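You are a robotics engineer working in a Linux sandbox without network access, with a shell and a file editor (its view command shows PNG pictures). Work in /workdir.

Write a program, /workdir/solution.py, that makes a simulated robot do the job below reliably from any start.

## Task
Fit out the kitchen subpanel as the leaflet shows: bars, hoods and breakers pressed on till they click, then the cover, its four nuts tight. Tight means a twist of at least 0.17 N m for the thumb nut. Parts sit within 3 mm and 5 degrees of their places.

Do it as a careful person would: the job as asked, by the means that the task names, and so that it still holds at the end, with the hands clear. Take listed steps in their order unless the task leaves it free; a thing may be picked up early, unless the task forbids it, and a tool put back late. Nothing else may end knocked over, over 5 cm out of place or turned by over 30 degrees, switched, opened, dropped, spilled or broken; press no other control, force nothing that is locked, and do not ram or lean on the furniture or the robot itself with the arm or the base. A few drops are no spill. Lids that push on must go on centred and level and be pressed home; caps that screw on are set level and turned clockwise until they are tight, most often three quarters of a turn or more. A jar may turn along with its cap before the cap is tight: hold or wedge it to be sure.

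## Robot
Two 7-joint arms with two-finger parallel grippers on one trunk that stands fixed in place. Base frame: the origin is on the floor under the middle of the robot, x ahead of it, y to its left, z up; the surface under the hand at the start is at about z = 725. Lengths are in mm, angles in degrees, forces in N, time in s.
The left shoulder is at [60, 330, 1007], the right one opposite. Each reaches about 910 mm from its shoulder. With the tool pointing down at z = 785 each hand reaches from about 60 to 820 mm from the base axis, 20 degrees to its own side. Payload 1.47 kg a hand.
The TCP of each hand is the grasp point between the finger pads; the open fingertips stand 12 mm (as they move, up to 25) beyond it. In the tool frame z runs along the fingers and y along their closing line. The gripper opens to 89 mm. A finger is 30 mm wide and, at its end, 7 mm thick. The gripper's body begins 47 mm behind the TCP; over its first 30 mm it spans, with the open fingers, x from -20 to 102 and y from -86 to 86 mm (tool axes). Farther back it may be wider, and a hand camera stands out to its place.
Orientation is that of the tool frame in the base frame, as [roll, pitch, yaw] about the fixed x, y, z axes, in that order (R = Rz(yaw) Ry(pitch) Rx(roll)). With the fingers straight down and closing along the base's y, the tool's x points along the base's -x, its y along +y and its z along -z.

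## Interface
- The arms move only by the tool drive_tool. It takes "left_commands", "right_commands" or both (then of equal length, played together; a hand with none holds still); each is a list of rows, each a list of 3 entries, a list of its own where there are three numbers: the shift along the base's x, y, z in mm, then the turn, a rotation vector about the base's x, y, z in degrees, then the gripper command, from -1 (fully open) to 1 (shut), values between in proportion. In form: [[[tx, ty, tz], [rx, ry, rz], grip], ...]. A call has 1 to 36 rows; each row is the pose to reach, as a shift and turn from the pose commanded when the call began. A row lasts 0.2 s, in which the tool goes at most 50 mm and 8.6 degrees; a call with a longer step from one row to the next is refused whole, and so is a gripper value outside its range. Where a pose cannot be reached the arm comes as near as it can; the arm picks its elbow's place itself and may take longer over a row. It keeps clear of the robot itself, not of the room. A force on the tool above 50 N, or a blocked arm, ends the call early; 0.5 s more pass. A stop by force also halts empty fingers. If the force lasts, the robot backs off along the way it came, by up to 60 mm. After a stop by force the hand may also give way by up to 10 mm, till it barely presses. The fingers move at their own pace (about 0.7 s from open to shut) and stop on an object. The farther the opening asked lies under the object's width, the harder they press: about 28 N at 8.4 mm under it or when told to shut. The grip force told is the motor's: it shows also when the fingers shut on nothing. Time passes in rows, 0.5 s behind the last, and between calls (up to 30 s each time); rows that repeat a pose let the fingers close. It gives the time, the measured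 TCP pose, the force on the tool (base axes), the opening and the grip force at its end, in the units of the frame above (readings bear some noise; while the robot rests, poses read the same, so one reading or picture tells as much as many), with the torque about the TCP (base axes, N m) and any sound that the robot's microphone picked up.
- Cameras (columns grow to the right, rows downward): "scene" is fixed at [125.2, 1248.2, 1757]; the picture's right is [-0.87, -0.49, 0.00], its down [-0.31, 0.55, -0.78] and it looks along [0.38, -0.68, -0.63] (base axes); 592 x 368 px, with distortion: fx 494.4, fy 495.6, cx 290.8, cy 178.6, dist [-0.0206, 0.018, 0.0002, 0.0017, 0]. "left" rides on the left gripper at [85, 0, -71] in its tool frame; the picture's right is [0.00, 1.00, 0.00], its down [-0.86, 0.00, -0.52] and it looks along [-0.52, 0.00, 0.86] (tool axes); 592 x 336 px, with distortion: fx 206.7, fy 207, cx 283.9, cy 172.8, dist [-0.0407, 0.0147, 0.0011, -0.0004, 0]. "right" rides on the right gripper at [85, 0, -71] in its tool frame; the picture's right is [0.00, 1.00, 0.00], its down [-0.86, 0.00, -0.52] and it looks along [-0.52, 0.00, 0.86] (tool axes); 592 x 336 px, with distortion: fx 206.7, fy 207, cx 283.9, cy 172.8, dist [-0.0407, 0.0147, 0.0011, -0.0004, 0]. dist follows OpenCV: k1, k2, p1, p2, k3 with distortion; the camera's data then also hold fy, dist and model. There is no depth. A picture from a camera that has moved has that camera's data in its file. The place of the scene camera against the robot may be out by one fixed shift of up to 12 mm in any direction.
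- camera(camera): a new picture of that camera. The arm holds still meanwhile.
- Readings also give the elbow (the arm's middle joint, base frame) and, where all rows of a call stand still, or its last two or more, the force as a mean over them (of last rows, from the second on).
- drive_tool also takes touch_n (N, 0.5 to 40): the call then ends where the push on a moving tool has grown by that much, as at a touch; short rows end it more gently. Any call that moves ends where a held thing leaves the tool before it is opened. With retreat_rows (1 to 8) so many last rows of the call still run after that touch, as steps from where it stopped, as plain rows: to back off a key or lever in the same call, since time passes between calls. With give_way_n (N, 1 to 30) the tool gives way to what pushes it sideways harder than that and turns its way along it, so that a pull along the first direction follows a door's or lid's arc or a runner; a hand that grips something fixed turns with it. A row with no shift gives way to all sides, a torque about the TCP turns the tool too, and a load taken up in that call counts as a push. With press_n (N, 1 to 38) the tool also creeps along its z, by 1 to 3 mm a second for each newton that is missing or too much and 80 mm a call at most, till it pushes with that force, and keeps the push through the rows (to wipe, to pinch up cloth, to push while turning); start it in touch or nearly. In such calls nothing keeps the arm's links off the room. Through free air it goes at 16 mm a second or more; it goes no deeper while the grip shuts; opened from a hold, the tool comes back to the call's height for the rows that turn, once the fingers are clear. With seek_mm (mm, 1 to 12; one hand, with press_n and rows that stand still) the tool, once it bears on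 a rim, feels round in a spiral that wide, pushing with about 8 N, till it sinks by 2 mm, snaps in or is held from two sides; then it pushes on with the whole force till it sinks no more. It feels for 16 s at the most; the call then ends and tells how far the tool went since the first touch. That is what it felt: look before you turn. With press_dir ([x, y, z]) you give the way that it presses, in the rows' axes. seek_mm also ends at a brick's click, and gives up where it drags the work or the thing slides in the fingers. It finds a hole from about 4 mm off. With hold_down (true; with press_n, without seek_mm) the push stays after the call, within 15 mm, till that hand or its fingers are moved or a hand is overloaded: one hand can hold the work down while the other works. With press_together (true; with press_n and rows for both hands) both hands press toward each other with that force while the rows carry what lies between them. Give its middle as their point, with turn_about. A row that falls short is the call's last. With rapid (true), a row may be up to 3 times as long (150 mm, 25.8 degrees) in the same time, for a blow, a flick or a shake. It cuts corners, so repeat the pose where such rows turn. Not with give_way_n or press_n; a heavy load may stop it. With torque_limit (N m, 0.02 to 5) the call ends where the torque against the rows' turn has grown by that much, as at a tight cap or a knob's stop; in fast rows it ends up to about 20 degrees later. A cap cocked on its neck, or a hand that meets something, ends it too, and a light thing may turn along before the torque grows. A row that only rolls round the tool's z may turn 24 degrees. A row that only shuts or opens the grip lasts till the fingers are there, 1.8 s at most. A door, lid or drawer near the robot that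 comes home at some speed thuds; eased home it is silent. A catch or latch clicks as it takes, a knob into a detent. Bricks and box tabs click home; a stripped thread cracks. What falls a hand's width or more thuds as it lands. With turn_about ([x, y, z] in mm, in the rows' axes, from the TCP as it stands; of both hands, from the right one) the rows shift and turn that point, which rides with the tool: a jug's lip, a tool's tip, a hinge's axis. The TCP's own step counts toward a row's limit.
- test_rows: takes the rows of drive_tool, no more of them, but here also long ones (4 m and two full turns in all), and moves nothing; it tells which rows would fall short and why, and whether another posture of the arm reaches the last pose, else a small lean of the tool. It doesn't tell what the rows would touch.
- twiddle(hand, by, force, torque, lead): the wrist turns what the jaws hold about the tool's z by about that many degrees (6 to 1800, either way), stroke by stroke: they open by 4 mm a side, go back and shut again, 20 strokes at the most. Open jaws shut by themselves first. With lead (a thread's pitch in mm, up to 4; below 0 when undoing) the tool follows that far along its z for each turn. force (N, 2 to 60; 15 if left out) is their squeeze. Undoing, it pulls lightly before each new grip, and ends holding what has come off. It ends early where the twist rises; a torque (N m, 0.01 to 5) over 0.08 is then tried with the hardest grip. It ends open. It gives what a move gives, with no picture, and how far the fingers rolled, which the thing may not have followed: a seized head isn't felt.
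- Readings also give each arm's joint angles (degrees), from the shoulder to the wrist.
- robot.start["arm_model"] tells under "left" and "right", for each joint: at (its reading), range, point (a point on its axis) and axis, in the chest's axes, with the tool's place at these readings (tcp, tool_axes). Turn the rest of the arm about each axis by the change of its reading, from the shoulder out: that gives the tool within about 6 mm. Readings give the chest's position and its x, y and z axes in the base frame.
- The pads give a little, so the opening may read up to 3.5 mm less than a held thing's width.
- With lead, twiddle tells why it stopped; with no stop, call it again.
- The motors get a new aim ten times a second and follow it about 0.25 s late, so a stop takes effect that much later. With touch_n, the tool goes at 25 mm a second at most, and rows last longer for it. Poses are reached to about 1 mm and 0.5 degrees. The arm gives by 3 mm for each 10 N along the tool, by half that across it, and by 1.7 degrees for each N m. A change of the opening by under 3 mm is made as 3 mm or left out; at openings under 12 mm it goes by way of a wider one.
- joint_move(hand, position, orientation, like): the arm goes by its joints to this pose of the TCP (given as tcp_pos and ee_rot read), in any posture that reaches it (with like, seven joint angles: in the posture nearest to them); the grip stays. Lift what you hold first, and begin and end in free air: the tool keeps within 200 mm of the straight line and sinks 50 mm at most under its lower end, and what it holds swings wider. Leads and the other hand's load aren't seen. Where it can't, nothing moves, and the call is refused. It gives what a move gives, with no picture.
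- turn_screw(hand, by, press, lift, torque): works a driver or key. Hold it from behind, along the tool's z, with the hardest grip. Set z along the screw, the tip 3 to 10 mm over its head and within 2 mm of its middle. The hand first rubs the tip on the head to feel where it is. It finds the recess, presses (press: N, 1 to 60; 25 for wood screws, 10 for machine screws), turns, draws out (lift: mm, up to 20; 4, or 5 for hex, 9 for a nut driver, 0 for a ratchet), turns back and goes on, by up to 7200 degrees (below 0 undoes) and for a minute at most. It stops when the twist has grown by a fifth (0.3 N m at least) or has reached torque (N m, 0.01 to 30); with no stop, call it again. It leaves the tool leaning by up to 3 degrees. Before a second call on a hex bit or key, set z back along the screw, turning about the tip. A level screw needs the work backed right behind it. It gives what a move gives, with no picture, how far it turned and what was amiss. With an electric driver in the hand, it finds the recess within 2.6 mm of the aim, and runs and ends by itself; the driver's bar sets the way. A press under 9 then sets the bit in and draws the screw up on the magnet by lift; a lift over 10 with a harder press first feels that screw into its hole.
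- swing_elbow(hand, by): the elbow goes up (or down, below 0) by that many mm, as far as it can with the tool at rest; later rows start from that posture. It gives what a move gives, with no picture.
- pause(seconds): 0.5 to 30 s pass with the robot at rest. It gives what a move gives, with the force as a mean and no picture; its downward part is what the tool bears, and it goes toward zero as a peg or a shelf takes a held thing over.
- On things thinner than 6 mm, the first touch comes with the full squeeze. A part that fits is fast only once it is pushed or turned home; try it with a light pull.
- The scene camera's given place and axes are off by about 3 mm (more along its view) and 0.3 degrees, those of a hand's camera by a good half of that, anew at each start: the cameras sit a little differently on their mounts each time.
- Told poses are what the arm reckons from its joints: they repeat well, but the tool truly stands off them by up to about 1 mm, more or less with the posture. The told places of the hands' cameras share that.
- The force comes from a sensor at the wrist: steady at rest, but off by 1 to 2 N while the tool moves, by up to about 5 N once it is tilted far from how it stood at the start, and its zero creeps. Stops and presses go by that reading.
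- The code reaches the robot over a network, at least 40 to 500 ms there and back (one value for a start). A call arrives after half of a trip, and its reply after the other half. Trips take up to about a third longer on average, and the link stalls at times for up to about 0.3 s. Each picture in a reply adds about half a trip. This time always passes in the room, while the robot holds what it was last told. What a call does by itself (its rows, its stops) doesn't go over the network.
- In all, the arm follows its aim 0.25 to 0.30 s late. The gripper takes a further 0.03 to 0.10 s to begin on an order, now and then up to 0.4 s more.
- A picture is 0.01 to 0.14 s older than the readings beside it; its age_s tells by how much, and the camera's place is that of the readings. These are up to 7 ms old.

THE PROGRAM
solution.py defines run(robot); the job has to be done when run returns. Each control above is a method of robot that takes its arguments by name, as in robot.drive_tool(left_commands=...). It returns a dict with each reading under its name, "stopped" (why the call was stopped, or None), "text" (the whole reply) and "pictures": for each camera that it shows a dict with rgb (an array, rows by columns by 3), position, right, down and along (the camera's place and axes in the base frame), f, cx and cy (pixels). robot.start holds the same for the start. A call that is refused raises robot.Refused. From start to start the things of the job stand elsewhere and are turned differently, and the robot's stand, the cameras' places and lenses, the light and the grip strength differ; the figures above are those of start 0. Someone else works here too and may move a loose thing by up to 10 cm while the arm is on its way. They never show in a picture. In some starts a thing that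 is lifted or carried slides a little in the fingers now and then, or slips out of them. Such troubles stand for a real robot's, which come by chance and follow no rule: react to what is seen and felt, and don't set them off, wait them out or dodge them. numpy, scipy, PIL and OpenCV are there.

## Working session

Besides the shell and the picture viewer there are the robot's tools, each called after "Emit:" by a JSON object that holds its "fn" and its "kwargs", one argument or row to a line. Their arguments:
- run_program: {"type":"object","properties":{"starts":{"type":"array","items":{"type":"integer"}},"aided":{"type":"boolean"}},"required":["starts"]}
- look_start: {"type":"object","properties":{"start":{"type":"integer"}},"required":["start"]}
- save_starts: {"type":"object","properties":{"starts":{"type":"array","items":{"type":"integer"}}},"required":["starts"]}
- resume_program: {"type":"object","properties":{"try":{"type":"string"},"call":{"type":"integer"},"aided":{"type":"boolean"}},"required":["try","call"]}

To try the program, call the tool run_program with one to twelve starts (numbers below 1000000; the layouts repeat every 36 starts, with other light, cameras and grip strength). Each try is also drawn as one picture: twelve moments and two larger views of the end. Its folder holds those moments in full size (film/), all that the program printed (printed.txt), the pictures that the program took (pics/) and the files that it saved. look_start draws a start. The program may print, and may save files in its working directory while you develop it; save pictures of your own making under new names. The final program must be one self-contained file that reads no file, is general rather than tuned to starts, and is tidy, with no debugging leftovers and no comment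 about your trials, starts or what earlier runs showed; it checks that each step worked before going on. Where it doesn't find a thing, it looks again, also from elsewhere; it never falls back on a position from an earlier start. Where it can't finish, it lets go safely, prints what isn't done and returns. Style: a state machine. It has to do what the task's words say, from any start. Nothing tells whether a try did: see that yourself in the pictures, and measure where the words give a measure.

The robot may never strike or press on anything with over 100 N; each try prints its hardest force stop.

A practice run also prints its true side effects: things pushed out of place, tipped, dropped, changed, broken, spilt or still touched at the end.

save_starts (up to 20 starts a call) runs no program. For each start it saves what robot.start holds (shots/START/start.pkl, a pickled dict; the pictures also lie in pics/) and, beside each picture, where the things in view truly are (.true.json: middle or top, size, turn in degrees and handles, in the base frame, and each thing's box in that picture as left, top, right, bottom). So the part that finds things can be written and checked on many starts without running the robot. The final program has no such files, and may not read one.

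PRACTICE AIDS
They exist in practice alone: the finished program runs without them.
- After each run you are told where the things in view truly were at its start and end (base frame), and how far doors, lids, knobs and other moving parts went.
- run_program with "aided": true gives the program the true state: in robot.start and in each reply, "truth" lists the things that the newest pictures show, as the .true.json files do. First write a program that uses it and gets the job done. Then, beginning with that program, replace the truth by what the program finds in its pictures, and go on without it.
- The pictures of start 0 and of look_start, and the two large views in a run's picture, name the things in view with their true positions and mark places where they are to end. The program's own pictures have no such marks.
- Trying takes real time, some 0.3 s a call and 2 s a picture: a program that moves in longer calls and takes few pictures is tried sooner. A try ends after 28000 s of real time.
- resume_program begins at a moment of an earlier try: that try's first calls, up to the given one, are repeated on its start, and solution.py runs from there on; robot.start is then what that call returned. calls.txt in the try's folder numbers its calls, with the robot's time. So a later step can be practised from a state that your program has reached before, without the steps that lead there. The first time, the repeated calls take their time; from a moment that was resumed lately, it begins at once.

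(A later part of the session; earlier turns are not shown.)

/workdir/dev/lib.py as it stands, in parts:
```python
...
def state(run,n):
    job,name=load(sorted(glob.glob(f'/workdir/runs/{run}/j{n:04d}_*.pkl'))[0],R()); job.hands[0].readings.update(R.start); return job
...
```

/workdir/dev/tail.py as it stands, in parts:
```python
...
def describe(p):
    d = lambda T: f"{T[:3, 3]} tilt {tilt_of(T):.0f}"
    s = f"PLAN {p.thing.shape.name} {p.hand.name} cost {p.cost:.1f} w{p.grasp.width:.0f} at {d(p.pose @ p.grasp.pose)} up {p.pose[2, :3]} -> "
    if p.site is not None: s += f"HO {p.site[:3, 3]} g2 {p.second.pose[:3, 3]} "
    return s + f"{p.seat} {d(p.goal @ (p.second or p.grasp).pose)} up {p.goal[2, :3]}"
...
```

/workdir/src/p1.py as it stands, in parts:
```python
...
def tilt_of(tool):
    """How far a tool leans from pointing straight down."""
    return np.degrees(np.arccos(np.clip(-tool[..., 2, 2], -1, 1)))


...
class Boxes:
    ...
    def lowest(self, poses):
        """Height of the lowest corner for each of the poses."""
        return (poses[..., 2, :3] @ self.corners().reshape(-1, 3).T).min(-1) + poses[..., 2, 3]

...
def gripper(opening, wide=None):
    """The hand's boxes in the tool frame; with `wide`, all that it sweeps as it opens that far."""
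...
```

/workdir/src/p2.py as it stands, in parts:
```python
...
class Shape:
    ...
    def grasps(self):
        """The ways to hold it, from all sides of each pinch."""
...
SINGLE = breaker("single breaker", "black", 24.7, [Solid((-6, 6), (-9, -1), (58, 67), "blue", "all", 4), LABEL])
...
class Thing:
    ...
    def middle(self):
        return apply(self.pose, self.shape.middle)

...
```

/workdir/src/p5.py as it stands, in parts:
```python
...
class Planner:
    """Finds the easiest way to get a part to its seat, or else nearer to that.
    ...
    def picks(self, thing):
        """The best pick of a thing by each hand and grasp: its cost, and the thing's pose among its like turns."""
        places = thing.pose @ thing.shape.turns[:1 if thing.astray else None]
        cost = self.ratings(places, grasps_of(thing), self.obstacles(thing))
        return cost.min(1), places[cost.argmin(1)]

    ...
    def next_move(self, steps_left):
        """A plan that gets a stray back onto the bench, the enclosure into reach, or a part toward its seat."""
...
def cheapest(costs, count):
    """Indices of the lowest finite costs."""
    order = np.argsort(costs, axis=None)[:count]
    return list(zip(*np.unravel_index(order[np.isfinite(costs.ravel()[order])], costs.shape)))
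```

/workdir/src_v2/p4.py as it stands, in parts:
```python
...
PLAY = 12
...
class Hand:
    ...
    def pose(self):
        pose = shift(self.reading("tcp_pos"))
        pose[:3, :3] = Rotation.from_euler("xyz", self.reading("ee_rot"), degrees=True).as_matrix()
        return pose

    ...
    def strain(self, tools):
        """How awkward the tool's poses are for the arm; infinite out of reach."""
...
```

```bash
cd /workdir; cat dev/lg.sh dev/ev.sh dev/lib.py; for s in 100 101 102 103; do echo "=== $s"; grep -E "^(PLAN|strays|!!|   stray)" runs/021_start$s/log.txt | cut -c1-200; done
```

```text
# usage: lg.sh run from to : compact log between call numbers
awk -v a=$2 -v b=$3 '{n=($1=="==")?$2:$1; if(n ~ /^[0-9]+$/) cur=n; if(cur>=a && cur<=b) print}' /workdir/runs/$1/log.txt | sed -E 's/ +/ /g; s/\[ /[/g; s/ T \[[^]]*\]//; s/ real [0-9]+ cpu [0-9]+//; s/\. /. /g' | if [ -z "$4" ]; then sed -E 's/ q \[[^]]*\]//'; else cat; fi | sed -E "s/stopped in row ([0-9]+) .(left|right) hand.: the force on the tool changed.*/TOUCH\1/; s/the (left|right) tool went since the first touch/went/; s/.press_n.: /P/; s/.touch_n.: /T/; s/, .give_way_n.: / G/; s/, .seek_mm.: / S/; s/stopped in row [0-9]+ .(left|right) hand./STOP/" | cut -c1-${5:-240}
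bash /workdir/dev/lg.sh $1 $2 $3 | grep -v -E 'joint0|== [0-9]+ (choose|leave|recover|press)' | awk '/== [0-9]+ survey/{s=1; print} /^\[\(/{s=0; next} !s' | grep -v -E ' drive([0-9]+) \[[^]]*\] F \[[^]]*\] o [0-9.]+ $' | grep -v -E '\{P[0-9.]+ G1\} .* o [0-9.]+ $' | sed -E 's/; the commanded pose is now the measured one//; s/ F \[[^]]*\]//; s/\{T4.0\}/T/' | cut -c1-${4:-200}
import sys,glob,pickle,time
exec(''.join(open(f'/workdir/src/p{k}.py').read() for k in range(1,7))+open('/workdir/dev/tail.py').read())
class R:
    Refused=KeyError
    start={'chest position':[0,0,1007.],'left_tcp_pos':[400,580,940],'right_tcp_pos':[400,-500,940],'left_ee_rot':[180,0,0],'right_ee_rot':[180,0,0],'left_opening':50,'right_opening':50}
    def test_rows(s,**k): return {}
Job.park=lambda s,h:None
def state(run,n):
    job,name=load(sorted(glob.glob(f'/workdir/runs/{run}/j{n:04d}_*.pkl'))[0],R()); job.hands[0].readings.update(R.start); return job
def shot(run,n):
    d=load(f'/workdir/runs/{run}/s{n:04d}.pkl',R()); h=Hand(R(),d['hand'],R.start); h.offset,h.wood=d['offset'],d['wood']; d['view']=h.view(*d['shot']); d['tool']=d['shot'][1]; return d
def gam(v): return (255*(np.clip(v.rgb,0,255)[...,::-1]/255)**.7).astype(np.uint8)
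def crop(v,c,n=70,z=3,im=None):
    return cv2.resize(cv2.getRectSubPix(gam(v),(n,n),tuple(map(float,v.project(np.array(c,float))))),None,fx=z,fy=z,interpolation=cv2.INTER_CUBIC)
=== 100
PLAN nut left cost 4.1 w24 at [499.9 132.6 752.9] tilt 0 up [0. 0. 1.] -> None [515.4 413.2 752.9] tilt 0 up [0. 0. 1.]
PLAN hood right cost 4.3 w23 at [555.1 125.5 756. ] tilt 15 up [0. 0. 1.] -> None [467.5 126.  756. ] tilt 15 up [0. 0. 1.]
PLAN nut right cost 4.6 w24 at [507.7   6.8 752.9] tilt 0 up [0. 0. 1.] -> None [ 468.9 -168.6  752.9] tilt 0 up [0. 0. 1.]
PLAN nut right cost 4.8 w24 at [560.8  18.  752.9] tilt 0 up [0. 0. 1.] -> None [473.7  -3.8 752.9] tilt 0 up [0. 0. 1.]
PLAN ground fault breaker left cost 8.0 w76 at [522.8 -75.7 747.1] tilt 0 up [1. 0. 0.] -> None [520.9 504.1 747.1] tilt 0 up [1. 0. 0.]
PLAN enclosure left cost 0.6 w3 at [611.9  38.9 796.5] tilt 0 up [0. 0. 1.] -> None [511.9  18.9 796.5] tilt 0 up [0. 0. 1.]
PLAN neutral bar right cost 12.5 w22 at [ 497.1 -270.4  755. ] tilt 0 up [ 0. -1.  0.] -> HO [515.8  -8.  864.7] g2 [-12.   0.  32.] (-55, 53, 34) [667.3 107.2 791. ] tilt 0 up [0. 0. 1.]
PLAN ground bar left cost 9.8 w72 at [508.5 286.6 747.9] tilt 0 up [0. 1. 0.] -> HO [ 516.3 -213.6  862.6] g2 [-0.  0. 32.] (65, 53, 34) [683.6 -25.1 791. ] tilt 0 up [0. 0. 1.]
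PLAN hood left cost 4.5 w23 at [458.7  55.8 752.9] tilt 0 up [0. 0. 1.] -> (-116, -11, 35.5) [594.5 148.6 788.4] tilt 0 up [0. 0. 1.]
PLAN hood right cost 9.4 w23 at [461.5 139.  755.2] tilt 15 up [0. 0. 1.] -> (-116, -59, 35.5) [550.7 130.  790.7] tilt 15 up [0. 0. 1.]
PLAN double breaker right cost 7.9 w76 at [ 580.3 -362.3  759.8] tilt 0 up [1. 0. 0.] -> HO [ 531.8 -240.5  846.3] g2 [-0.   0.  71.4] (-52.3, -35, 16) [578.8  83.2 812.4] tilt 0 up [0. 0. 1.]
PLAN ground fault breaker left cost 10.4 w76 at [512.3 498.7 753.5] tilt 15 up [1. 0. 0.] -> HO [ 509.8 -202.3  843.4] g2 [ 5.   0.  71.4] (-14.200000000000003, -35, 16) [588.   33.4 812.4] tilt 0 up 
PLAN ground fault breaker right cost 7.7 w76 at [ 697.4 -386.6  749.6] tilt 15 up [1. 0. 0.] -> HO [ 530.2 -237.7  843.4] g2 [-0.   0.  71.4] (62.0, -35, 16) [594.4 -35.5 812.4] tilt 0 up [0. 0. 1.]
PLAN single breaker right cost 7.7 w44 at [ 563.1 -192.1  796.4] tilt 0 up [0. 0. 1.] -> (11.199999999999989, -35, 16) [591.4   7.9 812.4] tilt 0 up [0. 0. 1.]
PLAN single breaker right cost 18.4 w76 at [ 660.4 -217.2  747.1] tilt 0 up [1. 0. 0.] -> HO [520.  -23.7 846.3] g2 [-0.   0.  75.4] (36.599999999999994, -35, 16) [590.7 -10.2 816.4] tilt 0 up [0. 0. 
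PLAN single breaker right cost 11.8 w76 at [ 782.3 -330.5  749.6] tilt 15 up [1. 0. 0.] -> HO [520.  -26.6 849.6] g2 [ 5.   0.  71.4] (87.39999999999998, -35, 16) [601.9 -68.3 812.4] tilt 0 up [0. 0. 
PLAN single breaker right cost 13.5 w76 at [ 766.4 -185.5  753.5] tilt 15 up [1. 0. 0.] -> HO [ 530.2 -237.7  843.4] g2 [ 5.   0.  71.4] (112.79999999999998, -35, 16) [605.3 -93.2 812.4] tilt 0 up [0.
PLAN enclosure left cost 0.6 w3 at [521.3  13.2 796.5] tilt 0 up [0. 0. 1.] -> None [511.3   3.2 796.5] tilt 0 up [0. 0. 1.]
PLAN enclosure left cost 0.5 w3 at [519.3  11.4 796.5] tilt 0 up [0. 0. 1.] -> None [509.3   1.4 796.5] tilt 0 up [0. 0. 1.]
PLAN enclosure left cost 0.5 w3 at [517.2   9.5 796.5] tilt 0 up [0. 0. 1.] -> None [507.2   9.5 796.5] tilt 0 up [0. 0. 1.]
PLAN cover left cost 3.7 w14 at [709.2 410.3 756. ] tilt 0 up [0. 0. 1.] -> (0, 0, 63.5) [626.3  28.3 819.5] tilt 0 up [0. 0. 1.]
PLAN nut left cost 7.1 w24 at [511.6 412.8 753.9] tilt 0 up [0. 0. 1.] -> (-143, -88, 65.5) [506.8 154.6 819.4] tilt 0 up [0. 0. 1.]
PLAN nut right cost 9.3 w24 at [ 471.8 -167.   753.9] tilt 0 up [0. 0. 1.] -> (143, 88, 65.5) [ 722.8 -101.2  819.4] tilt 0 up [0. 0. 1.]
PLAN nut right cost 8.4 w24 at [472.1  -6.7 756.9] tilt 0 up [0. 0. 1.] -> (143, -88, 65.5) [ 547.2 -126.3  822.4] tilt 0 up [0. 0. 1.]
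PLAN nut right cost 10.4 w24 at [ 870.6 -260.5  756.6] tilt 30 up [0. 0. 1.] -> None [527.5 285.4 756.6] tilt 30 up [0. 0. 1.]
!! Setback in put_down: something lies where the nut was to go
PLAN nut left cost 7.2 w24 at [535.5 292.5 753.9] tilt 0 up [0. 0. 1.] -> (-143, 88, 65.5) [678.1 183.  819.4] tilt 0 up [0. 0. 1.]
!! The subpanel is fitted out.
=== 101
PLAN enclosure right cost 0.6 w3 at [551.7 110.5 796.5] tilt 0 up [0. 0. 1.] -> None [541.7 120.5 796.5] tilt 0 up [0. 0. 1.]
PLAN neutral bar right cost 11.2 w22 at [ 519.7 -173.7  755. ] tilt 0 up [0. 1. 0.] -> HO [520.  102.6 862.6] g2 [12.  0. 32.] (-55, 53, 34) [704.3 178.6 791. ] tilt 0 up [0. 0. 1.]
PLAN ground bar left cost 15.9 w72 at [658.1 308.8 747.9] tilt 0 up [0. 1. 0.] -> HO [ 514.1 -215.2  862.8] g2 [-6.5  0.  31.1] (65, 53, 34) [702.6  38.4 790.1] tilt 15 up [0. 0. 1.]
PLAN hood left cost 4.0 w23 at [480.  118.8 752.9] tilt 0 up [0. 0. 1.] -> (-116, -11, 35.5) [640.9 229.2 788.4] tilt 0 up [0. 0. 1.]
PLAN hood left cost 5.8 w23 at [454.2 363.7 752.9] tilt 0 up [0. 0. 1.] -> (-116, -59, 35.5) [600.7 228.1 788.4] tilt 0 up [0. 0. 1.]
PLAN double breaker right cost 8.2 w76 at [ 654.1 -112.6  762.8] tilt 0 up [1. 0. 0.] -> HO [ 531.8 -240.5  846.3] g2 [-0.   0.  71.4] (-52.3, -35, 16) [616.9 164.9 812.4] tilt 0 up [0. 0. 1.]
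PLAN ground fault breaker right cost 10.6 w76 at [ 748.  -392.4  753.5] tilt 15 up [1. 0. 0.] -> HO [ 530.2 -237.7  843.4] g2 [ 5.   0.  71.4] (-14.200000000000003, -35, 16) [617.  120.6 812.4] tilt 0
PLAN ground fault breaker right cost 12.5 w76 at [476.4  15.9 758.1] tilt 0 up [1. 0. 0.] -> HO [ 531.8 -240.5  846.3] g2 [-0.   0.  75.4] (62.0, -35, 16) [615.9  49.5 816.4] tilt 0 up [0. 0. 1.]
PLAN single breaker right cost 10.4 w76 at [ 559.6 -326.6  753.5] tilt 15 up [1. 0. 0.] -> HO [ 530.2 -237.7  843.4] g2 [ 5.   0.  71.4] (11.199999999999989, -35, 16) [616.2  95.1 812.4] tilt 0 up [0.
PLAN single breaker right cost 17.5 w76 at [538.6 -86.3 749.6] tilt 15 up [1. 0. 0.] -> HO [ 530.2 -237.7  843.4] g2 [-0.   0.  75.4] (36.599999999999994, -35, 16) [616.2  74.6 816.4] tilt 0 up [0. 0.
!! Setback in hand_over: stopped in row 6 (right hand): the held thing left the tool; the commanded pose is now the measured one
PLAN single breaker right cost 17.6 w76 at [545.9 -83.5 749.6] tilt 15 up [1. 0. 0.] -> HO [ 530.2 -237.7  843.4] g2 [-0.   0.  75.4] (36.599999999999994, -35, 16) [616.1  76.9 816.4] tilt 0 up [0. 0.
PLAN single breaker right cost 13.5 w76 at [ 756.3 -125.   753.5] tilt 15 up [1. 0. 0.] -> HO [ 530.2 -237.7  843.4] g2 [ 5.   0.  71.4] (87.39999999999998, -35, 16) [615.5  19.1 812.4] tilt 0 up [0. 
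!! Setback in choose: no way to go on with the single breaker
!! Setback in choose: no way to go on with the single breaker
!! Setback in choose: no way to go on with the single breaker
!! Setback in choose: no way to go on with the single breaker
!! Setback in choose: no way to go on with the single breaker
!! Setback in choose: no way to go on with the single breaker
!! Setback in choose: no way to go on with the single breaker
!! Setback in choose: no way to go on with the single breaker
!! Setback in choose: no way to go on with the single breaker
!! Setback in choose: no way to go on with the single breaker
!! Not done: single breaker, cover, nut, nut, nut, nut
=== 102
PLAN neutral bar right cost 11.9 w22 at [561.4   8.8 755. ] tilt 0 up [0. 1. 0.] -> HO [520.  102.6 862.6] g2 [12.  0. 32.] (-55, 53, 34) [742.  283.1 791. ] tilt 0 up [0. 0. 1.]
PLAN ground bar right cost 10.5 w72 at [496.4 219.1 751.3] tilt 15 up [0. 1. 0.] -> HO [ 520.  -226.4  861.7] g2 [-0.  0. 32.] (65, 53, 34) [732.4 174.3 791. ] tilt 0 up [0. 0. 1.]
!! Setback in pick: the fingers missed the ground bar
PLAN ground bar left cost 9.0 w72 at [546.5 279.1 751.3] tilt 15 up [0. 1. 0.] -> None [ 611.2 -100.1  751.3] tilt 15 up [0. 1. 0.]
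PLAN ground bar right cost 10.0 w72 at [ 615.7 -102.8  747.9] tilt 0 up [0. 1. 0.] -> HO [ 520.  -227.4  862.6] g2 [-0.  0. 32.] (65, 53, 34) [733.  174.8 791. ] tilt 0 up [0. 0. 1.]
PLAN hood left cost 4.0 w23 at [535.3 430.8 752.9] tilt 0 up [0. 0. 1.] -> (-116, -11, 35.5) [682.6 359.7 788.4] tilt 0 up [0. 0. 1.]
!! Setback in insert: stopped in row 4 (left hand): the held thing left the tool; the commanded pose is now the measured one
PLAN hood left cost 4.1 w23 at [466.3  40.  752.9] tilt 0 up [0. 0. 1.] -> (-116, -11, 35.5) [683.9 360.4 788.4] tilt 0 up [0. 0. 1.]
PLAN hood left cost 31.1 w23 at [575.1 463.4 756.5] tilt 30 up [ 0.  0. -1.] -> None [571.9 469.1 753. ] tilt 60 up [1. 0. 0.]
PLAN hood left cost 22.9 w19 at [592.2 459.1 754.5] tilt 0 up [1. 0. 0.] -> None [491.  278.1 754.5] tilt 0 up [1. 0. 0.]
!! Setback in put_down: stopped in row 14 (left hand): the held thing left the tool; the commanded pose is now the measured one
PLAN hood left cost 18.4 w23 at [451.8 401.5 761.6] tilt 30 up [-1. -0.  0.] -> None [498.4 276.4 753. ] tilt 60 up [0. 0. 1.]
PLAN hood left cost 5.3 w23 at [516.5 294.1 752.9] tilt 0 up [0. 0. 1.] -> (-116, -59, 35.5) [643.1 363.4 788.4] tilt 0 up [0. 0. 1.]
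PLAN double breaker right cost 8.1 w76 at [ 735.1 -234.8  759.8] tilt 0 up [1. 0. 0.] -> HO [508.1  89.5 846.3] g2 [-0.   0.  71.4] (-52.3, -35, 16) [654.5 297.7 812.4] tilt 0 up [0. 0. 1.]
PLAN ground fault breaker right cost 10.9 w76 at [647.2 -22.2 747.1] tilt 0 up [1. 0. 0.] -> HO [508.1  89.5 846.3] g2 [ 5.   0.  71.4] (-14.200000000000003, -35, 16) [651.6 255.7 812.4] tilt 0 up [0.
PLAN ground fault breaker right cost 9.2 w76 at [722.9 -97.5 749.6] tilt 15 up [1. 0. 0.] -> HO [520.  -26.6 849.6] g2 [-0.   0.  71.4] (62.0, -35, 16) [645.  185.3 812.4] tilt 0 up [0. 0. 1.]
PLAN single breaker right cost 10.8 w76 at [ 473.2 -161.9  747.1] tilt 0 up [1. 0. 0.] -> HO [ 531.8 -240.5  846.3] g2 [ 5.   0.  71.4] (11.199999999999989, -35, 16) [648.1 230.  812.4] tilt 0 up [0. 
PLAN single breaker right cost 18.0 w76 at [500.  -80.  747.1] tilt 0 up [1. 0. 0.] -> HO [ 531.8 -240.5  846.3] g2 [-0.   0.  75.4] (36.599999999999994, -35, 16) [647.  209.7 816.4] tilt 0 up [0. 0. 
PLAN single breaker right cost 10.9 w76 at [ 534.9 -255.7  747.1] tilt 0 up [1. 0. 0.] -> HO [ 531.8 -240.5  846.3] g2 [ 5.   0.  71.4] (87.39999999999998, -35, 16) [642.1 154.  812.4] tilt 0 up [0. 0
!! Setback in hand_over: stopped in row 5 (right hand): the held thing left the tool; the commanded pose is now the measured one
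PLAN single breaker right cost 11.0 w76 at [ 532.  -255.5  747.1] tilt 0 up [1. 0. 0.] -> HO [ 531.8 -240.5  846.3] g2 [ 5.   0.  71.4] (87.39999999999998, -35, 16) [642.9 155.1 812.4] tilt 0 up [0. 0
!! Setback in insert: stopped in row 8 (left hand): the held thing left the tool; the commanded pose is now the measured one
PLAN single breaker right cost 12.3 w76 at [489.3  94.1 749.6] tilt 15 up [1. 0. 0.] -> HO [520.  -26.6 849.6] g2 [ 5.   0.  71.4] (87.39999999999998, -35, 16) [643.1 154.5 812.4] tilt 0 up [0. 0. 1.]
PLAN single breaker left cost 19.8 w44 at [572.5  12.7 754.1] tilt 60 up [1. 0. 0.] -> (112.79999999999998, -35, 16) [639.1 116.6 813.3] tilt 30 up [0. 0. 1.]
PLAN enclosure left cost 1.0 w3 at [581.5 252.8 796.5] tilt 0 up [0. 0. 1.] -> None [541.5 272.8 796.5] tilt 0 up [0. 0. 1.]
PLAN cover left cost 3.6 w14 at [647.3 594.8 756. ] tilt 0 up [0. 0. 1.] -> (0, 0, 63.5) [659.9 255.3 819.5] tilt 0 up [0. 0. 1.]
!! Setback in insert: stopped in row 4 (left hand): the held thing left the tool; the commanded pose is now the measured one
PLAN cover left cost 3.6 w14 at [644.7 595.2 756. ] tilt 0 up [0. 0. 1.] -> (0, 0, 63.5) [661.1 256.2 819.5] tilt 0 up [0. 0. 1.]
PLAN nut left cost 7.3 w24 at [490.5 379.3 753.9] tilt 0 up [0. 0. 1.] -> (-143, -88, 65.5) [575.4 407.7 819.4] tilt 0 up [0. 0. 1.]
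PLAN nut left cost 9.9 w24 at [400.3 143.8 753.9] tilt 0 up [0. 0. 1.] -> (143, 88, 65.5) [724.3 105.9 819.4] tilt 0 up [0. 0. 1.]
!! Setback in screw: the nut isn't tight after 731 degrees: it turns too hard, or the strokes slip, at about 0.13 N m
   stray nut merit 1.99 [691.  109.3 798.7] err 
strays [('nut', array([143.4,  54.2,  73.7]), array([691. , 109.3, 798.7]), array([ 0., -0., -1.]))] missing 0
PLAN nut left cost 50.5 w24 at [691.1 109.4 821.7] tilt 0 up [ 0. -0. -1.] -> None [571.8  18.6 756. ] tilt 1 up [-0. -0. -1.]
PLAN nut left cost 11.6 w24 at [407.  359.9 753.9] tilt 0 up [0. 0. 1.] -> (143, 88, 65.5) [724.8 106.8 819.4] tilt 0 up [0. 0. 1.]
PLAN nut right cost 7.2 w24 at [ 638.8 -178.3  753.9] tilt 0 up [0. 0. 1.] -> (143, -88, 65.5) [549.8 121.1 819.4] tilt 0 up [0. 0. 1.]
PLAN nut right cost 46.4 w24 at [574.4  17.  756.6] tilt 30 up [ 0.  0. -1.] -> None [548.1  18.8 752.9] tilt 60 up [1. 0. 0.]
PLAN nut right cost 46.4 w24 at [548.6  20.4 756.6] tilt 30 up [ 0. -0. -1.] -> None [548.1  18.8 752.9] tilt 60 up [1. 0. 0.]
PLAN nut right cost 46.4 w24 at [556.8  18.2 756.6] tilt 30 up [ 0.  0. -1.] -> None [548.1  18.8 752.9] tilt 60 up [1. 0. 0.]
PLAN nut left cost 8.4 w24 at [547.   13.8 753.9] tilt 0 up [0. 0. 1.] -> (-143, 88, 65.5) [750.4 391.2 819.4] tilt 0 up [0. 0. 1.]
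!! Setback in screw: the nut isn't tight after 520 degrees: the grip shut on nothing
   stray nut merit 1.90 [750.1 353.7 805.8] err 
strays [('nut', array([-104.5,   93.1,   80.8]), array([750.1, 353.7, 805.8]), array([ 0.2,  0.2, -1. ]))] missing 0
PLAN nut left cost 49.2 w24 at [746.8 350.4 823.3] tilt 15 up [ 0.2  0.2 -1. ] -> None [632.2 499.1 753. ] tilt 2 up [-0. -0. -1.]
PLAN nut left cost 15.8 w24 at [623.9 518.1 753. ] tilt 60 up [1. 0. 0.] -> None [631.7 514.8 756.6] tilt 30 up [0. 0. 1.]
PLAN nut left cost 8.3 w24 at [631.1 503.4 753.9] tilt 0 up [0. 0. 1.] -> (-143, 88, 65.5) [748.3 393.2 819.4] tilt 0 up [0. 0. 1.]
!! The subpanel is fitted out.
=== 103
PLAN enclosure left cost 0.8 w3 at [585.7 160.2 796.5] tilt 0 up [0. 0. 1.] -> None [575.7 200.2 796.5] tilt 0 up [0. 0. 1.]
PLAN neutral bar right cost 11.2 w22 at [446.9 218.3 755. ] tilt 0 up [0. 1. 0.] -> HO [520.  102.6 862.6] g2 [12.  0. 32.] (-55, 53, 34) [731.5 253.5 791. ] tilt 0 up [0. 0. 1.]
PLAN ground bar right cost 12.3 w72 at [521.6 221.6 751.3] tilt 15 up [ 0. -1.  0.] -> HO [520.  101.7 863.6] g2 [-0.  0. 32.] (65, 53, 34) [726.5 120.1 791. ] tilt 0 up [0. 0. 1.]
PLAN hood left cost 4.2 w23 at [403.9 -54.5 752.9] tilt 0 up [0. 0. 1.] -> (-116, -11, 35.5) [669.  304.5 788.4] tilt 0 up [0. 0. 1.]
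PLAN hood left cost 5.1 w23 at [458.7 -31.  752.9] tilt 0 up [0. 0. 1.] -> (-116, -59, 35.5) [628.7 304.  788.4] tilt 0 up [0. 0. 1.]
PLAN double breaker right cost 9.9 w76 at [ 800.2 -255.1  759.5] tilt 15 up [1. 0. 0.] -> HO [520.  -26.6 849.6] g2 [-0.   0.  71.4] (-52.3, -35, 16) [643.5 240.3 812.4] tilt 0 up [0. 0. 1.]
PLAN ground fault breaker right cost 10.9 w76 at [ 534.7 -371.1  747.1] tilt 0 up [1. 0. 0.] -> HO [ 531.8 -240.5  846.3] g2 [ 5.   0.  71.4] (-14.200000000000003, -35, 16) [639.9 199.2 812.4] tilt 0 
PLAN ground fault breaker right cost 11.8 w76 at [ 754.4 -121.6  749.6] tilt 15 up [1. 0. 0.] -> HO [ 533.3 -243.   849.6] g2 [-0.   0.  71.4] (62.0, -35, 16) [636.9 128.1 812.4] tilt 0 up [0. 0. 1.]
PLAN single breaker right cost 10.5 w76 at [493.   49.4 747.1] tilt 0 up [-1.  0.  0.] -> HO [508.2  89.4 846.3] g2 [ 5.   0.  71.4] (11.199999999999989, -35, 16) [638.4 173.9 812.4] tilt 0 up [0. 0. 
!! Setback in insert: the single breaker doesn't go into its seat
PLAN single breaker left cost 7.5 w44 at [448.  154.5 796.4] tilt 0 up [0. 0. 1.] -> (11.199999999999989, -35, 16) [639.1 173.5 812.4] tilt 0 up [0. 0. 1.]
PLAN single breaker right cost 17.4 w76 at [ 606.4 -244.6  749.6] tilt 15 up [-1.  0.  0.] -> HO [509.8  92.3 843.4] g2 [-0.   0.  75.4] (36.599999999999994, -35, 16) [639.3 153.7 816.4] tilt 0 up [0.
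!! Setback in push: the single breaker doesn't click
   stray single breaker merit 1.26 [628.9 154.  783.1] err 
strays [('single breaker', array([ 35.8, -44.3,  58.1]), array([628.9, 154. , 783.1]), array([-0. , -0.3,  1. ]))] missing 0
PLAN single breaker left cost 9.6 w46 at [618.  154.  823.5] tilt 15 up [-0.  -0.3  1. ] -> None [450.8 230.8 800.3] tilt 2 up [-0.  0.  1.]
PLAN single breaker left cost 15.3 w44 at [450.1 232.  800.4] tilt 0 up [0. 0. 1.] -> (36.599999999999994, -35, 16) [638.4 153.3 816.4] tilt 0 up [0. 0. 1.]
PLAN single breaker right cost 10.8 w76 at [ 485.6 -178.7  747.1] tilt 0 up [1. 0. 0.] -> HO [ 531.8 -240.5  846.3] g2 [ 5.   0.  71.4] (87.39999999999998, -35, 16) [637.4  98.  812.4] tilt 0 up [0. 0
PLAN single breaker right cost 11.1 w76 at [621.1 -77.5 749.6] tilt 15 up [1. 0. 0.] -> HO [509.8  92.4 843.4] g2 [ 5.   0.  71.4] (112.79999999999998, -35, 16) [635.1  72.9 812.4] tilt 0 up [0. 0. 1.
PLAN nut left cost 4.0 w24 at [535.5 304.4 752.9] tilt 0 up [0. 0. 1.] -> None [472.4 297.  752.9] tilt 0 up [0. 0. 1.]
PLAN enclosure left cost 0.8 w3 at [571.8 192.3 796.5] tilt 0 up [0. 0. 1.] -> None [511.8 202.3 796.5] tilt 0 up [0. 0. 1.]
PLAN cover left cost 3.5 w70 at [589.1 570.4 749.5] tilt 0 up [0. 0. 1.] -> (0, 0, 63.5) [627.5 197.3 813. ] tilt 0 up [0. 0. 1.]
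PLAN nut left cost 7.1 w24 at [ 454.6 -118.6  753.9] tilt 0 up [0. 0. 1.] -> (-143, -88, 65.5) [534.8 344.  819.4] tilt 0 up [0. 0. 1.]
PLAN nut left cost 8.8 w24 at [499.9 -69.7 753.9] tilt 0 up [0. 0. 1.] -> (143, 88, 65.5) [699.3  51.1 819.4] tilt 0 up [0. 0. 1.]
PLAN nut right cost 7.3 w24 at [ 479.  -264.3  753.9] tilt 0 up [0. 0. 1.] -> (143, -88, 65.5) [523.4  57.  819.4] tilt 0 up [0. 0. 1.]
PLAN nut left cost 7.5 w24 at [475.8 296.6 753.9] tilt 0 up [0. 0. 1.] -> (-143, 88, 65.5) [712.9 335.2 819.4] tilt 0 up [0. 0. 1.]
!! Setback in screw: the nut isn't tight after 0 degrees: the jaws are shut, and hold nothing
PLAN nut left cost 46.8 w24 at [793.2 310.2 755.1] tilt 15 up [ 0.  0. -1.] -> None [639.4 437.  755.5] tilt 15 up [ 0.  0. -1.]
PLAN nut left cost 46.6 w24 at [636.4 439.7 756.6] tilt 30 up [ 0. -0. -1.] -> None [615.4 448.8 752.9] tilt 60 up [1. 0. 0.]
PLAN nut left cost 28.5 w24 at [628.6 438.5 761.8] tilt 45 up [1. 0. 0.] -> None [635.9 461.8 760.7] tilt 45 up [0. 0. 1.]
PLAN nut left cost 7.2 w24 at [635.6 440.3 753.9] tilt 0 up [0. 0. 1.] -> (-143, 88, 65.5) [709.9 337.4 819.4] tilt 0 up [0. 0. 1.]
!! The subpanel is fitted out.
```

View /workdir/runs/021_start101/film.png

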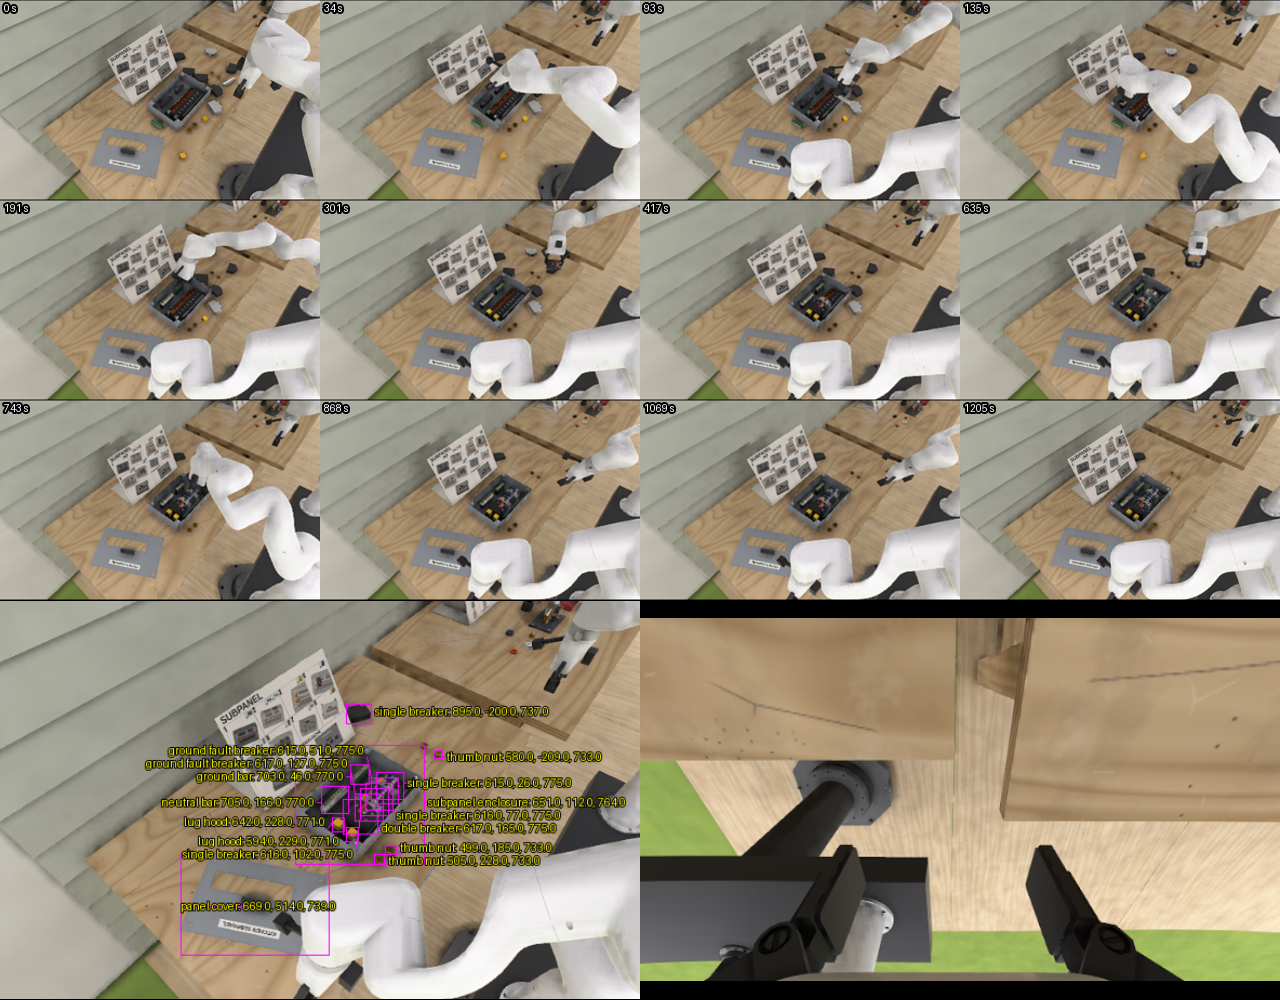

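```bash
cd /workdir; ls runs/021_start101/j03* | tail; cat > /tmp/t1.py <<'E'
exec(open('/workdir/dev/lib.py').read())
job=state('021_start101',369)
print([(t.shape.name,None if t.pose is None else t.middle.round()) for t in job.things], job.area)
th=[t for t in job.loose if t.shape is SINGLE][0]
print(th.pose)
P=Planner(job)
cost,poses=P.picks(th)
for h,k in cheapest(cost,8):
    g=SINGLE.grasps[k]; T=poses[h,k]@g.pose
    print(h,k,cost[h,k],g.width,T[:3,3],tilt_of(T))
tools=th.pose@np.array([g.pose for g in SINGLE.grasps])
s=job.hands[1].strain(tools); print(np.isfinite(s).sum())
for k in np.argsort(s)[:12]: print(k,s[k],SINGLE.grasps[k].width,tools[k][:3,3],tilt_of(tools[k]), gripper(SINGLE.grasps[k].width,SINGLE.grasps[k].width+PLAY).lowest(tools[k]))
for g in (0,2,4):
    p=Planner(job,g).next_move(job.steps); print(p and describe(p))
E
python3 /tmp/t1.py; grep -n " test " runs/021_start101/log.txt | tail -5 | cut -c1-400
```

```text
runs/021_start101/j0344_hand_over.pkl
runs/021_start101/j0354_insert.pkl
runs/021_start101/j0360_press.pkl
runs/021_start101/j0366_leave.pkl
runs/021_start101/j0368_choose.pkl
runs/021_start101/j0369_recover.pkl
runs/021_start101/j0369_survey.pkl
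runs/021_start101/j0393_choose.pkl
runs/021_start101/j0395_recover.pkl
runs/021_start101/j0395_survey.pkl
[('enclosure', array([651., 111., 766.])), ('leaflet', array([920.,  94., 857.])), ('single breaker', array([ 895., -200.,  737.])), ('cover', array([670., 514., 739.])), ('nut', array([505., 229., 733.])), ('nut', array([ 631., -212.,  733.])), ('nut', array([499., 185., 733.])), ('nut', array([ 580., -209.,  733.]))] [[ 432.4 -430.6]
 [ 928.7  683.4]]
[[  -0.    -0.5    0.9  865. ]
 [   0.    -0.9   -0.5 -184.8]
 [   1.     0.     0.   737.3]
 [   0.     0.     0.     1. ]]
20
63 4.941406573879117 76 [ 864.4 -184.5  752. ] 45.0 729.5718254069479
87 5.239534198789439 76 [ 866.9 -185.8  749.2] 45.0 726.7433982822017
64 5.464010351628488 76 [ 861.5 -182.9  747.7] 59.99999999999999 726.3596189432333
88 5.698324089270324 76 [ 864.6 -184.5  745.7] 59.99999999999999 724.3596189432333
112 5.957013036809554 76 [ 867.7 -186.1  743.7] 59.99999999999999 722.3596189432333
136 6.167199963869098 76 [ 870.  -187.3  742.2] 59.99999999999999 720.8596189432333
256 6.345511588623276 76 [ 873.9 -189.4  747.7] 59.99999999999999 726.3596189432333
280 6.661982539559391 76 [ 877.  -191.   745.7] 59.99999999999999 724.3596189432333
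160 6.723040826875972 76 [ 861.5 -182.9  747.7] 59.99999999999999 685.4179500899453
159 6.9541006116344555 76 [ 864.4 -184.5  752. ] 45.0 718.7766282570987
184 6.957354564517809 76 [ 864.6 -184.5  745.7] 59.99999999999999 683.4179500899453
304 7.003654763975414 76 [ 880.1 -192.6  743.7] 59.99999999999999 722.3596189432333
None
None
None
```

```bash
cd /workdir; bash dev/ev.sh 021_start102 50 66; echo ....; bash dev/ev.sh 021_start102 700 730; echo ....; bash dev/ev.sh 021_start102 960 985; echo; echo 103; bash dev/ev.sh 021_start103 635 661
```

```text
51 t94 l drive5 {P22 G1} [741.5 281.9 792.6] o 17.9 heard: snap
PLAN ground bar right cost 10.5 w72 at [496.4 219.1 751.3] tilt 15 up [0. 1. 0.] -> HO [520. -226.4 861.7] g2 [-0. 0. 32.] (65, 53, 34) [732.4 174.3 791. ] tilt 0 up [0. 0. 1.]
== 58 pick
 align a0060_ground met 0.75 moved [-0.5 -0.8 0.2] [-0. 0. 0.4] err yaw -89.92 
61 t114 r drive21 T [496.1 218.1 751.4] o 84.4 
!! Setback in pick: the fingers missed the ground bar
== 64 survey
....
 align a0701_nut met 0.74 moved [-0.4 0.3 0.5] [0. 1.2 -0. ] err yaw -5.00 
 align a0701_enclosure met 0.54 moved [0.4 -0.7 0.2] [0. -0. -0.] err yaw -95.47 
702 t1287 l drive3 T [577.7 407. 838.6] o 24.8 
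 align a0703_nut met 0.78 moved [-0.2 -0.2 0.8] [-0. 0.1 0. ] err yaw -5.69 
 align a0703_enclosure met 0.53 moved [0.2 0.2 -0. ] [0. -0. 0.1] err yaw -95.32 
704 t1288 l drive3 T [578.2 407.5 831.2] o 24.8 TOUCH3
706 t1295 l drive5 {P10 S4} [574.8 405.9 824.6] o 24.8 went: [-3.3, -1.2, -6.7] | STOP: it sank and bears again, or is held from two sides
== 706 screw
709 t1360 l twidd0 {'by': 1800, 'lead': 1.0, 'torque': 0.28} [575.1 406.2 820.8] o 37.5 fingers rolled: 1080.0 | strokes: 7
710 t1421 l twidd0 {'by': 1800, 'lead': 1.0, 'torque': 0.28} [574.1 406.2 819. ] o 37.5 fingers rolled: 900.0 | strokes: 6
711 t1454 l twidd0 {'by': 1800, 'lead': 1.0, 'torque': 0.28} [575.2 405.9 817.9] o 37.3 fingers rolled: 181.0 | strokes: 4 | stopped: the twist at the wrist rose to the torque asked for
PLAN nut left cost 9.9 w24 at [400.3 143.8 753.9] tilt 0 up [0. 0. 1.] -> (143, 88, 65.5) [724.3 105.9 819.4] tilt 0 up [0. 0. 1.]
== 714 pick
 align a0716_nut met 0.77 moved [-0.5 -0.7 -0.4] [0. -0. 0.] err yaw 163.28 
717 t1469 l drive20 T [400. 143.4 753.4] o 37.3 
 align a0719_nut met 0.62 moved [-0.5 0.3 0.3] [0. 0.1 -0. ] err yaw 163.60 
== 719 insert
 align a0721_nut met 0.88 moved [-0.3 -0. 1.1] [0. 0.7 -0. ] err yaw 174.60 
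 align a0721_enclosure met 0.71 moved [-0.2 -0.8 1. ] [0. 0. 0.3] err yaw -95.02 
722 t1478 l drive3 T [727.2 105.6 839.4] o 24.8 
 align a0723_nut met 0.87 moved [-0.3 -0. -0. ] [0. 0.4 -0. ] err yaw 175.20 
 align a0723_enclosure met 0.78 moved [-0.2 0.6 0.9] [0. -0. 0.1] err yaw -94.95 
724 t1480 l drive4 T [725.6 106. 830.5] o 24.4 TOUCH4
726 t1486 l drive5 {P10 S4} [726.4 105.5 825.5] o 23.2 went: [-0.2, -0.9, -5.3] | STOP: it sank and bears again, or is held from two sides
== 726 screw
729 t1559 l twidd0 {'by': 1800, 'lead': 1.0, 'torque': 0.28} [723.8 104.9 823.8] o 12.9 fingers rolled: 731.0 | strokes: 9 | stopped: it turns too hard, or the strokes slip, at about 0.13 N m
!! Setback in screw: the nut isn't tight after 731 degrees: it turns too hard, or the strokes slip, at about 0.13 N m
== 730 survey
....
PLAN nut left cost 8.4 w24 at [547. 13.8 753.9] tilt 0 up [0. 0. 1.] -> (-143, 88, 65.5) [750.4 391.2 819.4] tilt 0 up [0. 0. 1.]
== 969 pick
 align a0971_nut met 0.34 moved [1.4 -1.2 0. ] [0. 0. 0.] err yaw 147.03 
972 t2282 l drive17 T [548.6 13.5 753.7] o 36.1 
 align a0974_nut met 0.47 moved [-2.9 0.3 -0.1] [-0. -0. -0.] err yaw 147.20 
== 974 insert
 align a0976_nut met 0.40 moved [-0.2 -0.2 0.1] [-0. 0.1 0. ] err yaw 174.80 
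 align a0976_enclosure met 0.70 moved [0.1 -0.4 -0.5] [0. -0. 0.1] err yaw -95.18 
977 t2291 l drive3 T [753. 390.8 836.5] o 24.8 
 align a0978_nut met 0.39 moved [-0.1 0. 0.1] [-0. -0.1 0. ] err yaw 174.90 
 align a0978_enclosure met 0.66 moved [0.2 -0.1 -0.3] [0. -0. 0.] err yaw -95.17 
979 t2292 l drive3 T [753.7 389.8 829.2] o 24.8 TOUCH3
981 t2298 l drive5 {P10 S4} [754.7 385. 820.4] o 16.1 went: [0.9, -4.9, -8.8] | STOP: it sank and bears again, or is held from two sides
== 981 screw
984 t2341 l twidd0 {'by': 1800, 'lead': 1.0, 'torque': 0.28} [747.1 389.2 823.6] o 5.5 fingers rolled: 520.0 | strokes: 4 | stopped: the grip shut on nothing
!! Setback in screw: the nut isn't tight after 520 degrees: the grip shut on nothing
== 985 survey

103
 align a0636_nut met 0.87 moved [-0.4 0.1 0.5] [-0. 1.2 0. ] err yaw 27.89 
 align a0636_enclosure met 0.69 moved [2. -1.1 0.2] [-0. -0. -0.4] err yaw -92.42 
637 t1486 r drive3 T [525.4 57.4 838.9] o 23.2 
 align a0638_nut met 0.88 moved [-0.2 0.1 1. ] [-0. 0. 0.] err yaw 27.40 
 align a0638_enclosure met 0.61 moved [0.5 0.3 0.2] [0. -0. -0.] err yaw -92.44 
639 t1487 r drive3 T [525.7 57.2 830.5] o 23.2 TOUCH3
== 639 screw
642 t1550 r twidd0 {'by': 1800, 'lead': 1.0, 'torque': 0.28} [523.5 56.3 822.4] o 35.2 fingers rolled: 1070.0 | strokes: 7
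643 t1610 r twidd0 {'by': 1800, 'lead': 1.0, 'torque': 0.28} [524.5 56.8 820.4] o 35.2 fingers rolled: 900.0 | strokes: 6
644 t1642 r twidd0 {'by': 1800, 'lead': 1.0, 'torque': 0.28} [524.2 56.5 820.3] o 35.2 fingers rolled: 182.0 | strokes: 4 | stopped: the twist at the wrist rose to the torque asked for
PLAN nut left cost 7.5 w24 at [475.8 296.6 753.9] tilt 0 up [0. 0. 1.] -> (-143, 88, 65.5) [712.9 335.2 819.4] tilt 0 up [0. 0. 1.]
== 647 pick
 align a0649_nut met 0.72 moved [-0.4 0.4 -0.3] [0. -0. 0.] err yaw -179.99 
650 t1655 l drive20 T [475.4 296.7 753. ] o 35.2 
 align a0652_nut met 0.29 moved [-6.9 -0. -0.2] [0. -0. -0.] err yaw -179.70 
== 652 insert
 align a0654_nut met 0.68 moved [0.6 -0.1 7.5] [-0. -1.5 -0. ] err yaw 177.60 
 align a0654_enclosure met 0.74 moved [-2.3 1.2 -0.3] [0. 0. 0.3] err yaw -92.12 
655 t1663 l drive2 T [715.5 335.8 844.7] o 23.2 
 align a0656_nut met 0.64 moved [0.3 0.2 -0.3] [0. -0.5 0. ] err yaw 177.61 
 align a0656_enclosure met 0.74 moved [-0. -0.2 -0.6] [0. 0. -0.] err yaw -92.14 
657 t1665 l drive4 T [715.9 337. 831. ] o 23.2 
== 657 screw
660 t1670 l twidd0 {'by': 1800, 'lead': 1.0, 'torque': 0.28} [709.3 336.8 826. ] o 0.0 fingers rolled: 0.0 | strokes: 0 | stopped: the jaws are shut, and hold nothing
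!! Setback in screw: the nut isn't tight after 0 degrees: the jaws are shut, and hold nothing
== 661 survey
```

```bash
cd /workdir; cat > dev/mont.py <<'E'
import sys,cv2,numpy as np,glob
# usage: mont.py out cols x0,y0,x1,y1|full scale files...
out,cols,box,sc=sys.argv[1],int(sys.argv[2]),sys.argv[3],float(sys.argv[4]); ims=[]
for f in sys.argv[5:]:
    im=cv2.imread(f)
    if box!='full': x0,y0,x1,y1=map(int,box.split(',')); im=im[y0:y1,x0:x1]
    im=cv2.resize(im,None,fx=sc,fy=sc,interpolation=cv2.INTER_AREA if sc<1 else cv2.INTER_CUBIC)
    cv2.putText(im,f.split('start')[-1],(3,14),0,.45,(255,255,255),1,cv2.LINE_AA); ims.append(im)
while len(ims)%cols: ims.append(ims[0]*0)
cv2.imwrite(out,np.vstack([np.hstack(ims[k:k+cols]) for k in range(0,len(ims),cols)]))
E
python3 dev/mont.py v/m.png 4 420,150,740,450 1.1 runs/021_start103/a06{49,52,54,56}_nut.jpg runs/021_start102/a07{16,19,21,23}_nut.jpg runs/021_start102/a09{71,74,76,78}_nut.jpg
```

```text
(no output)
```

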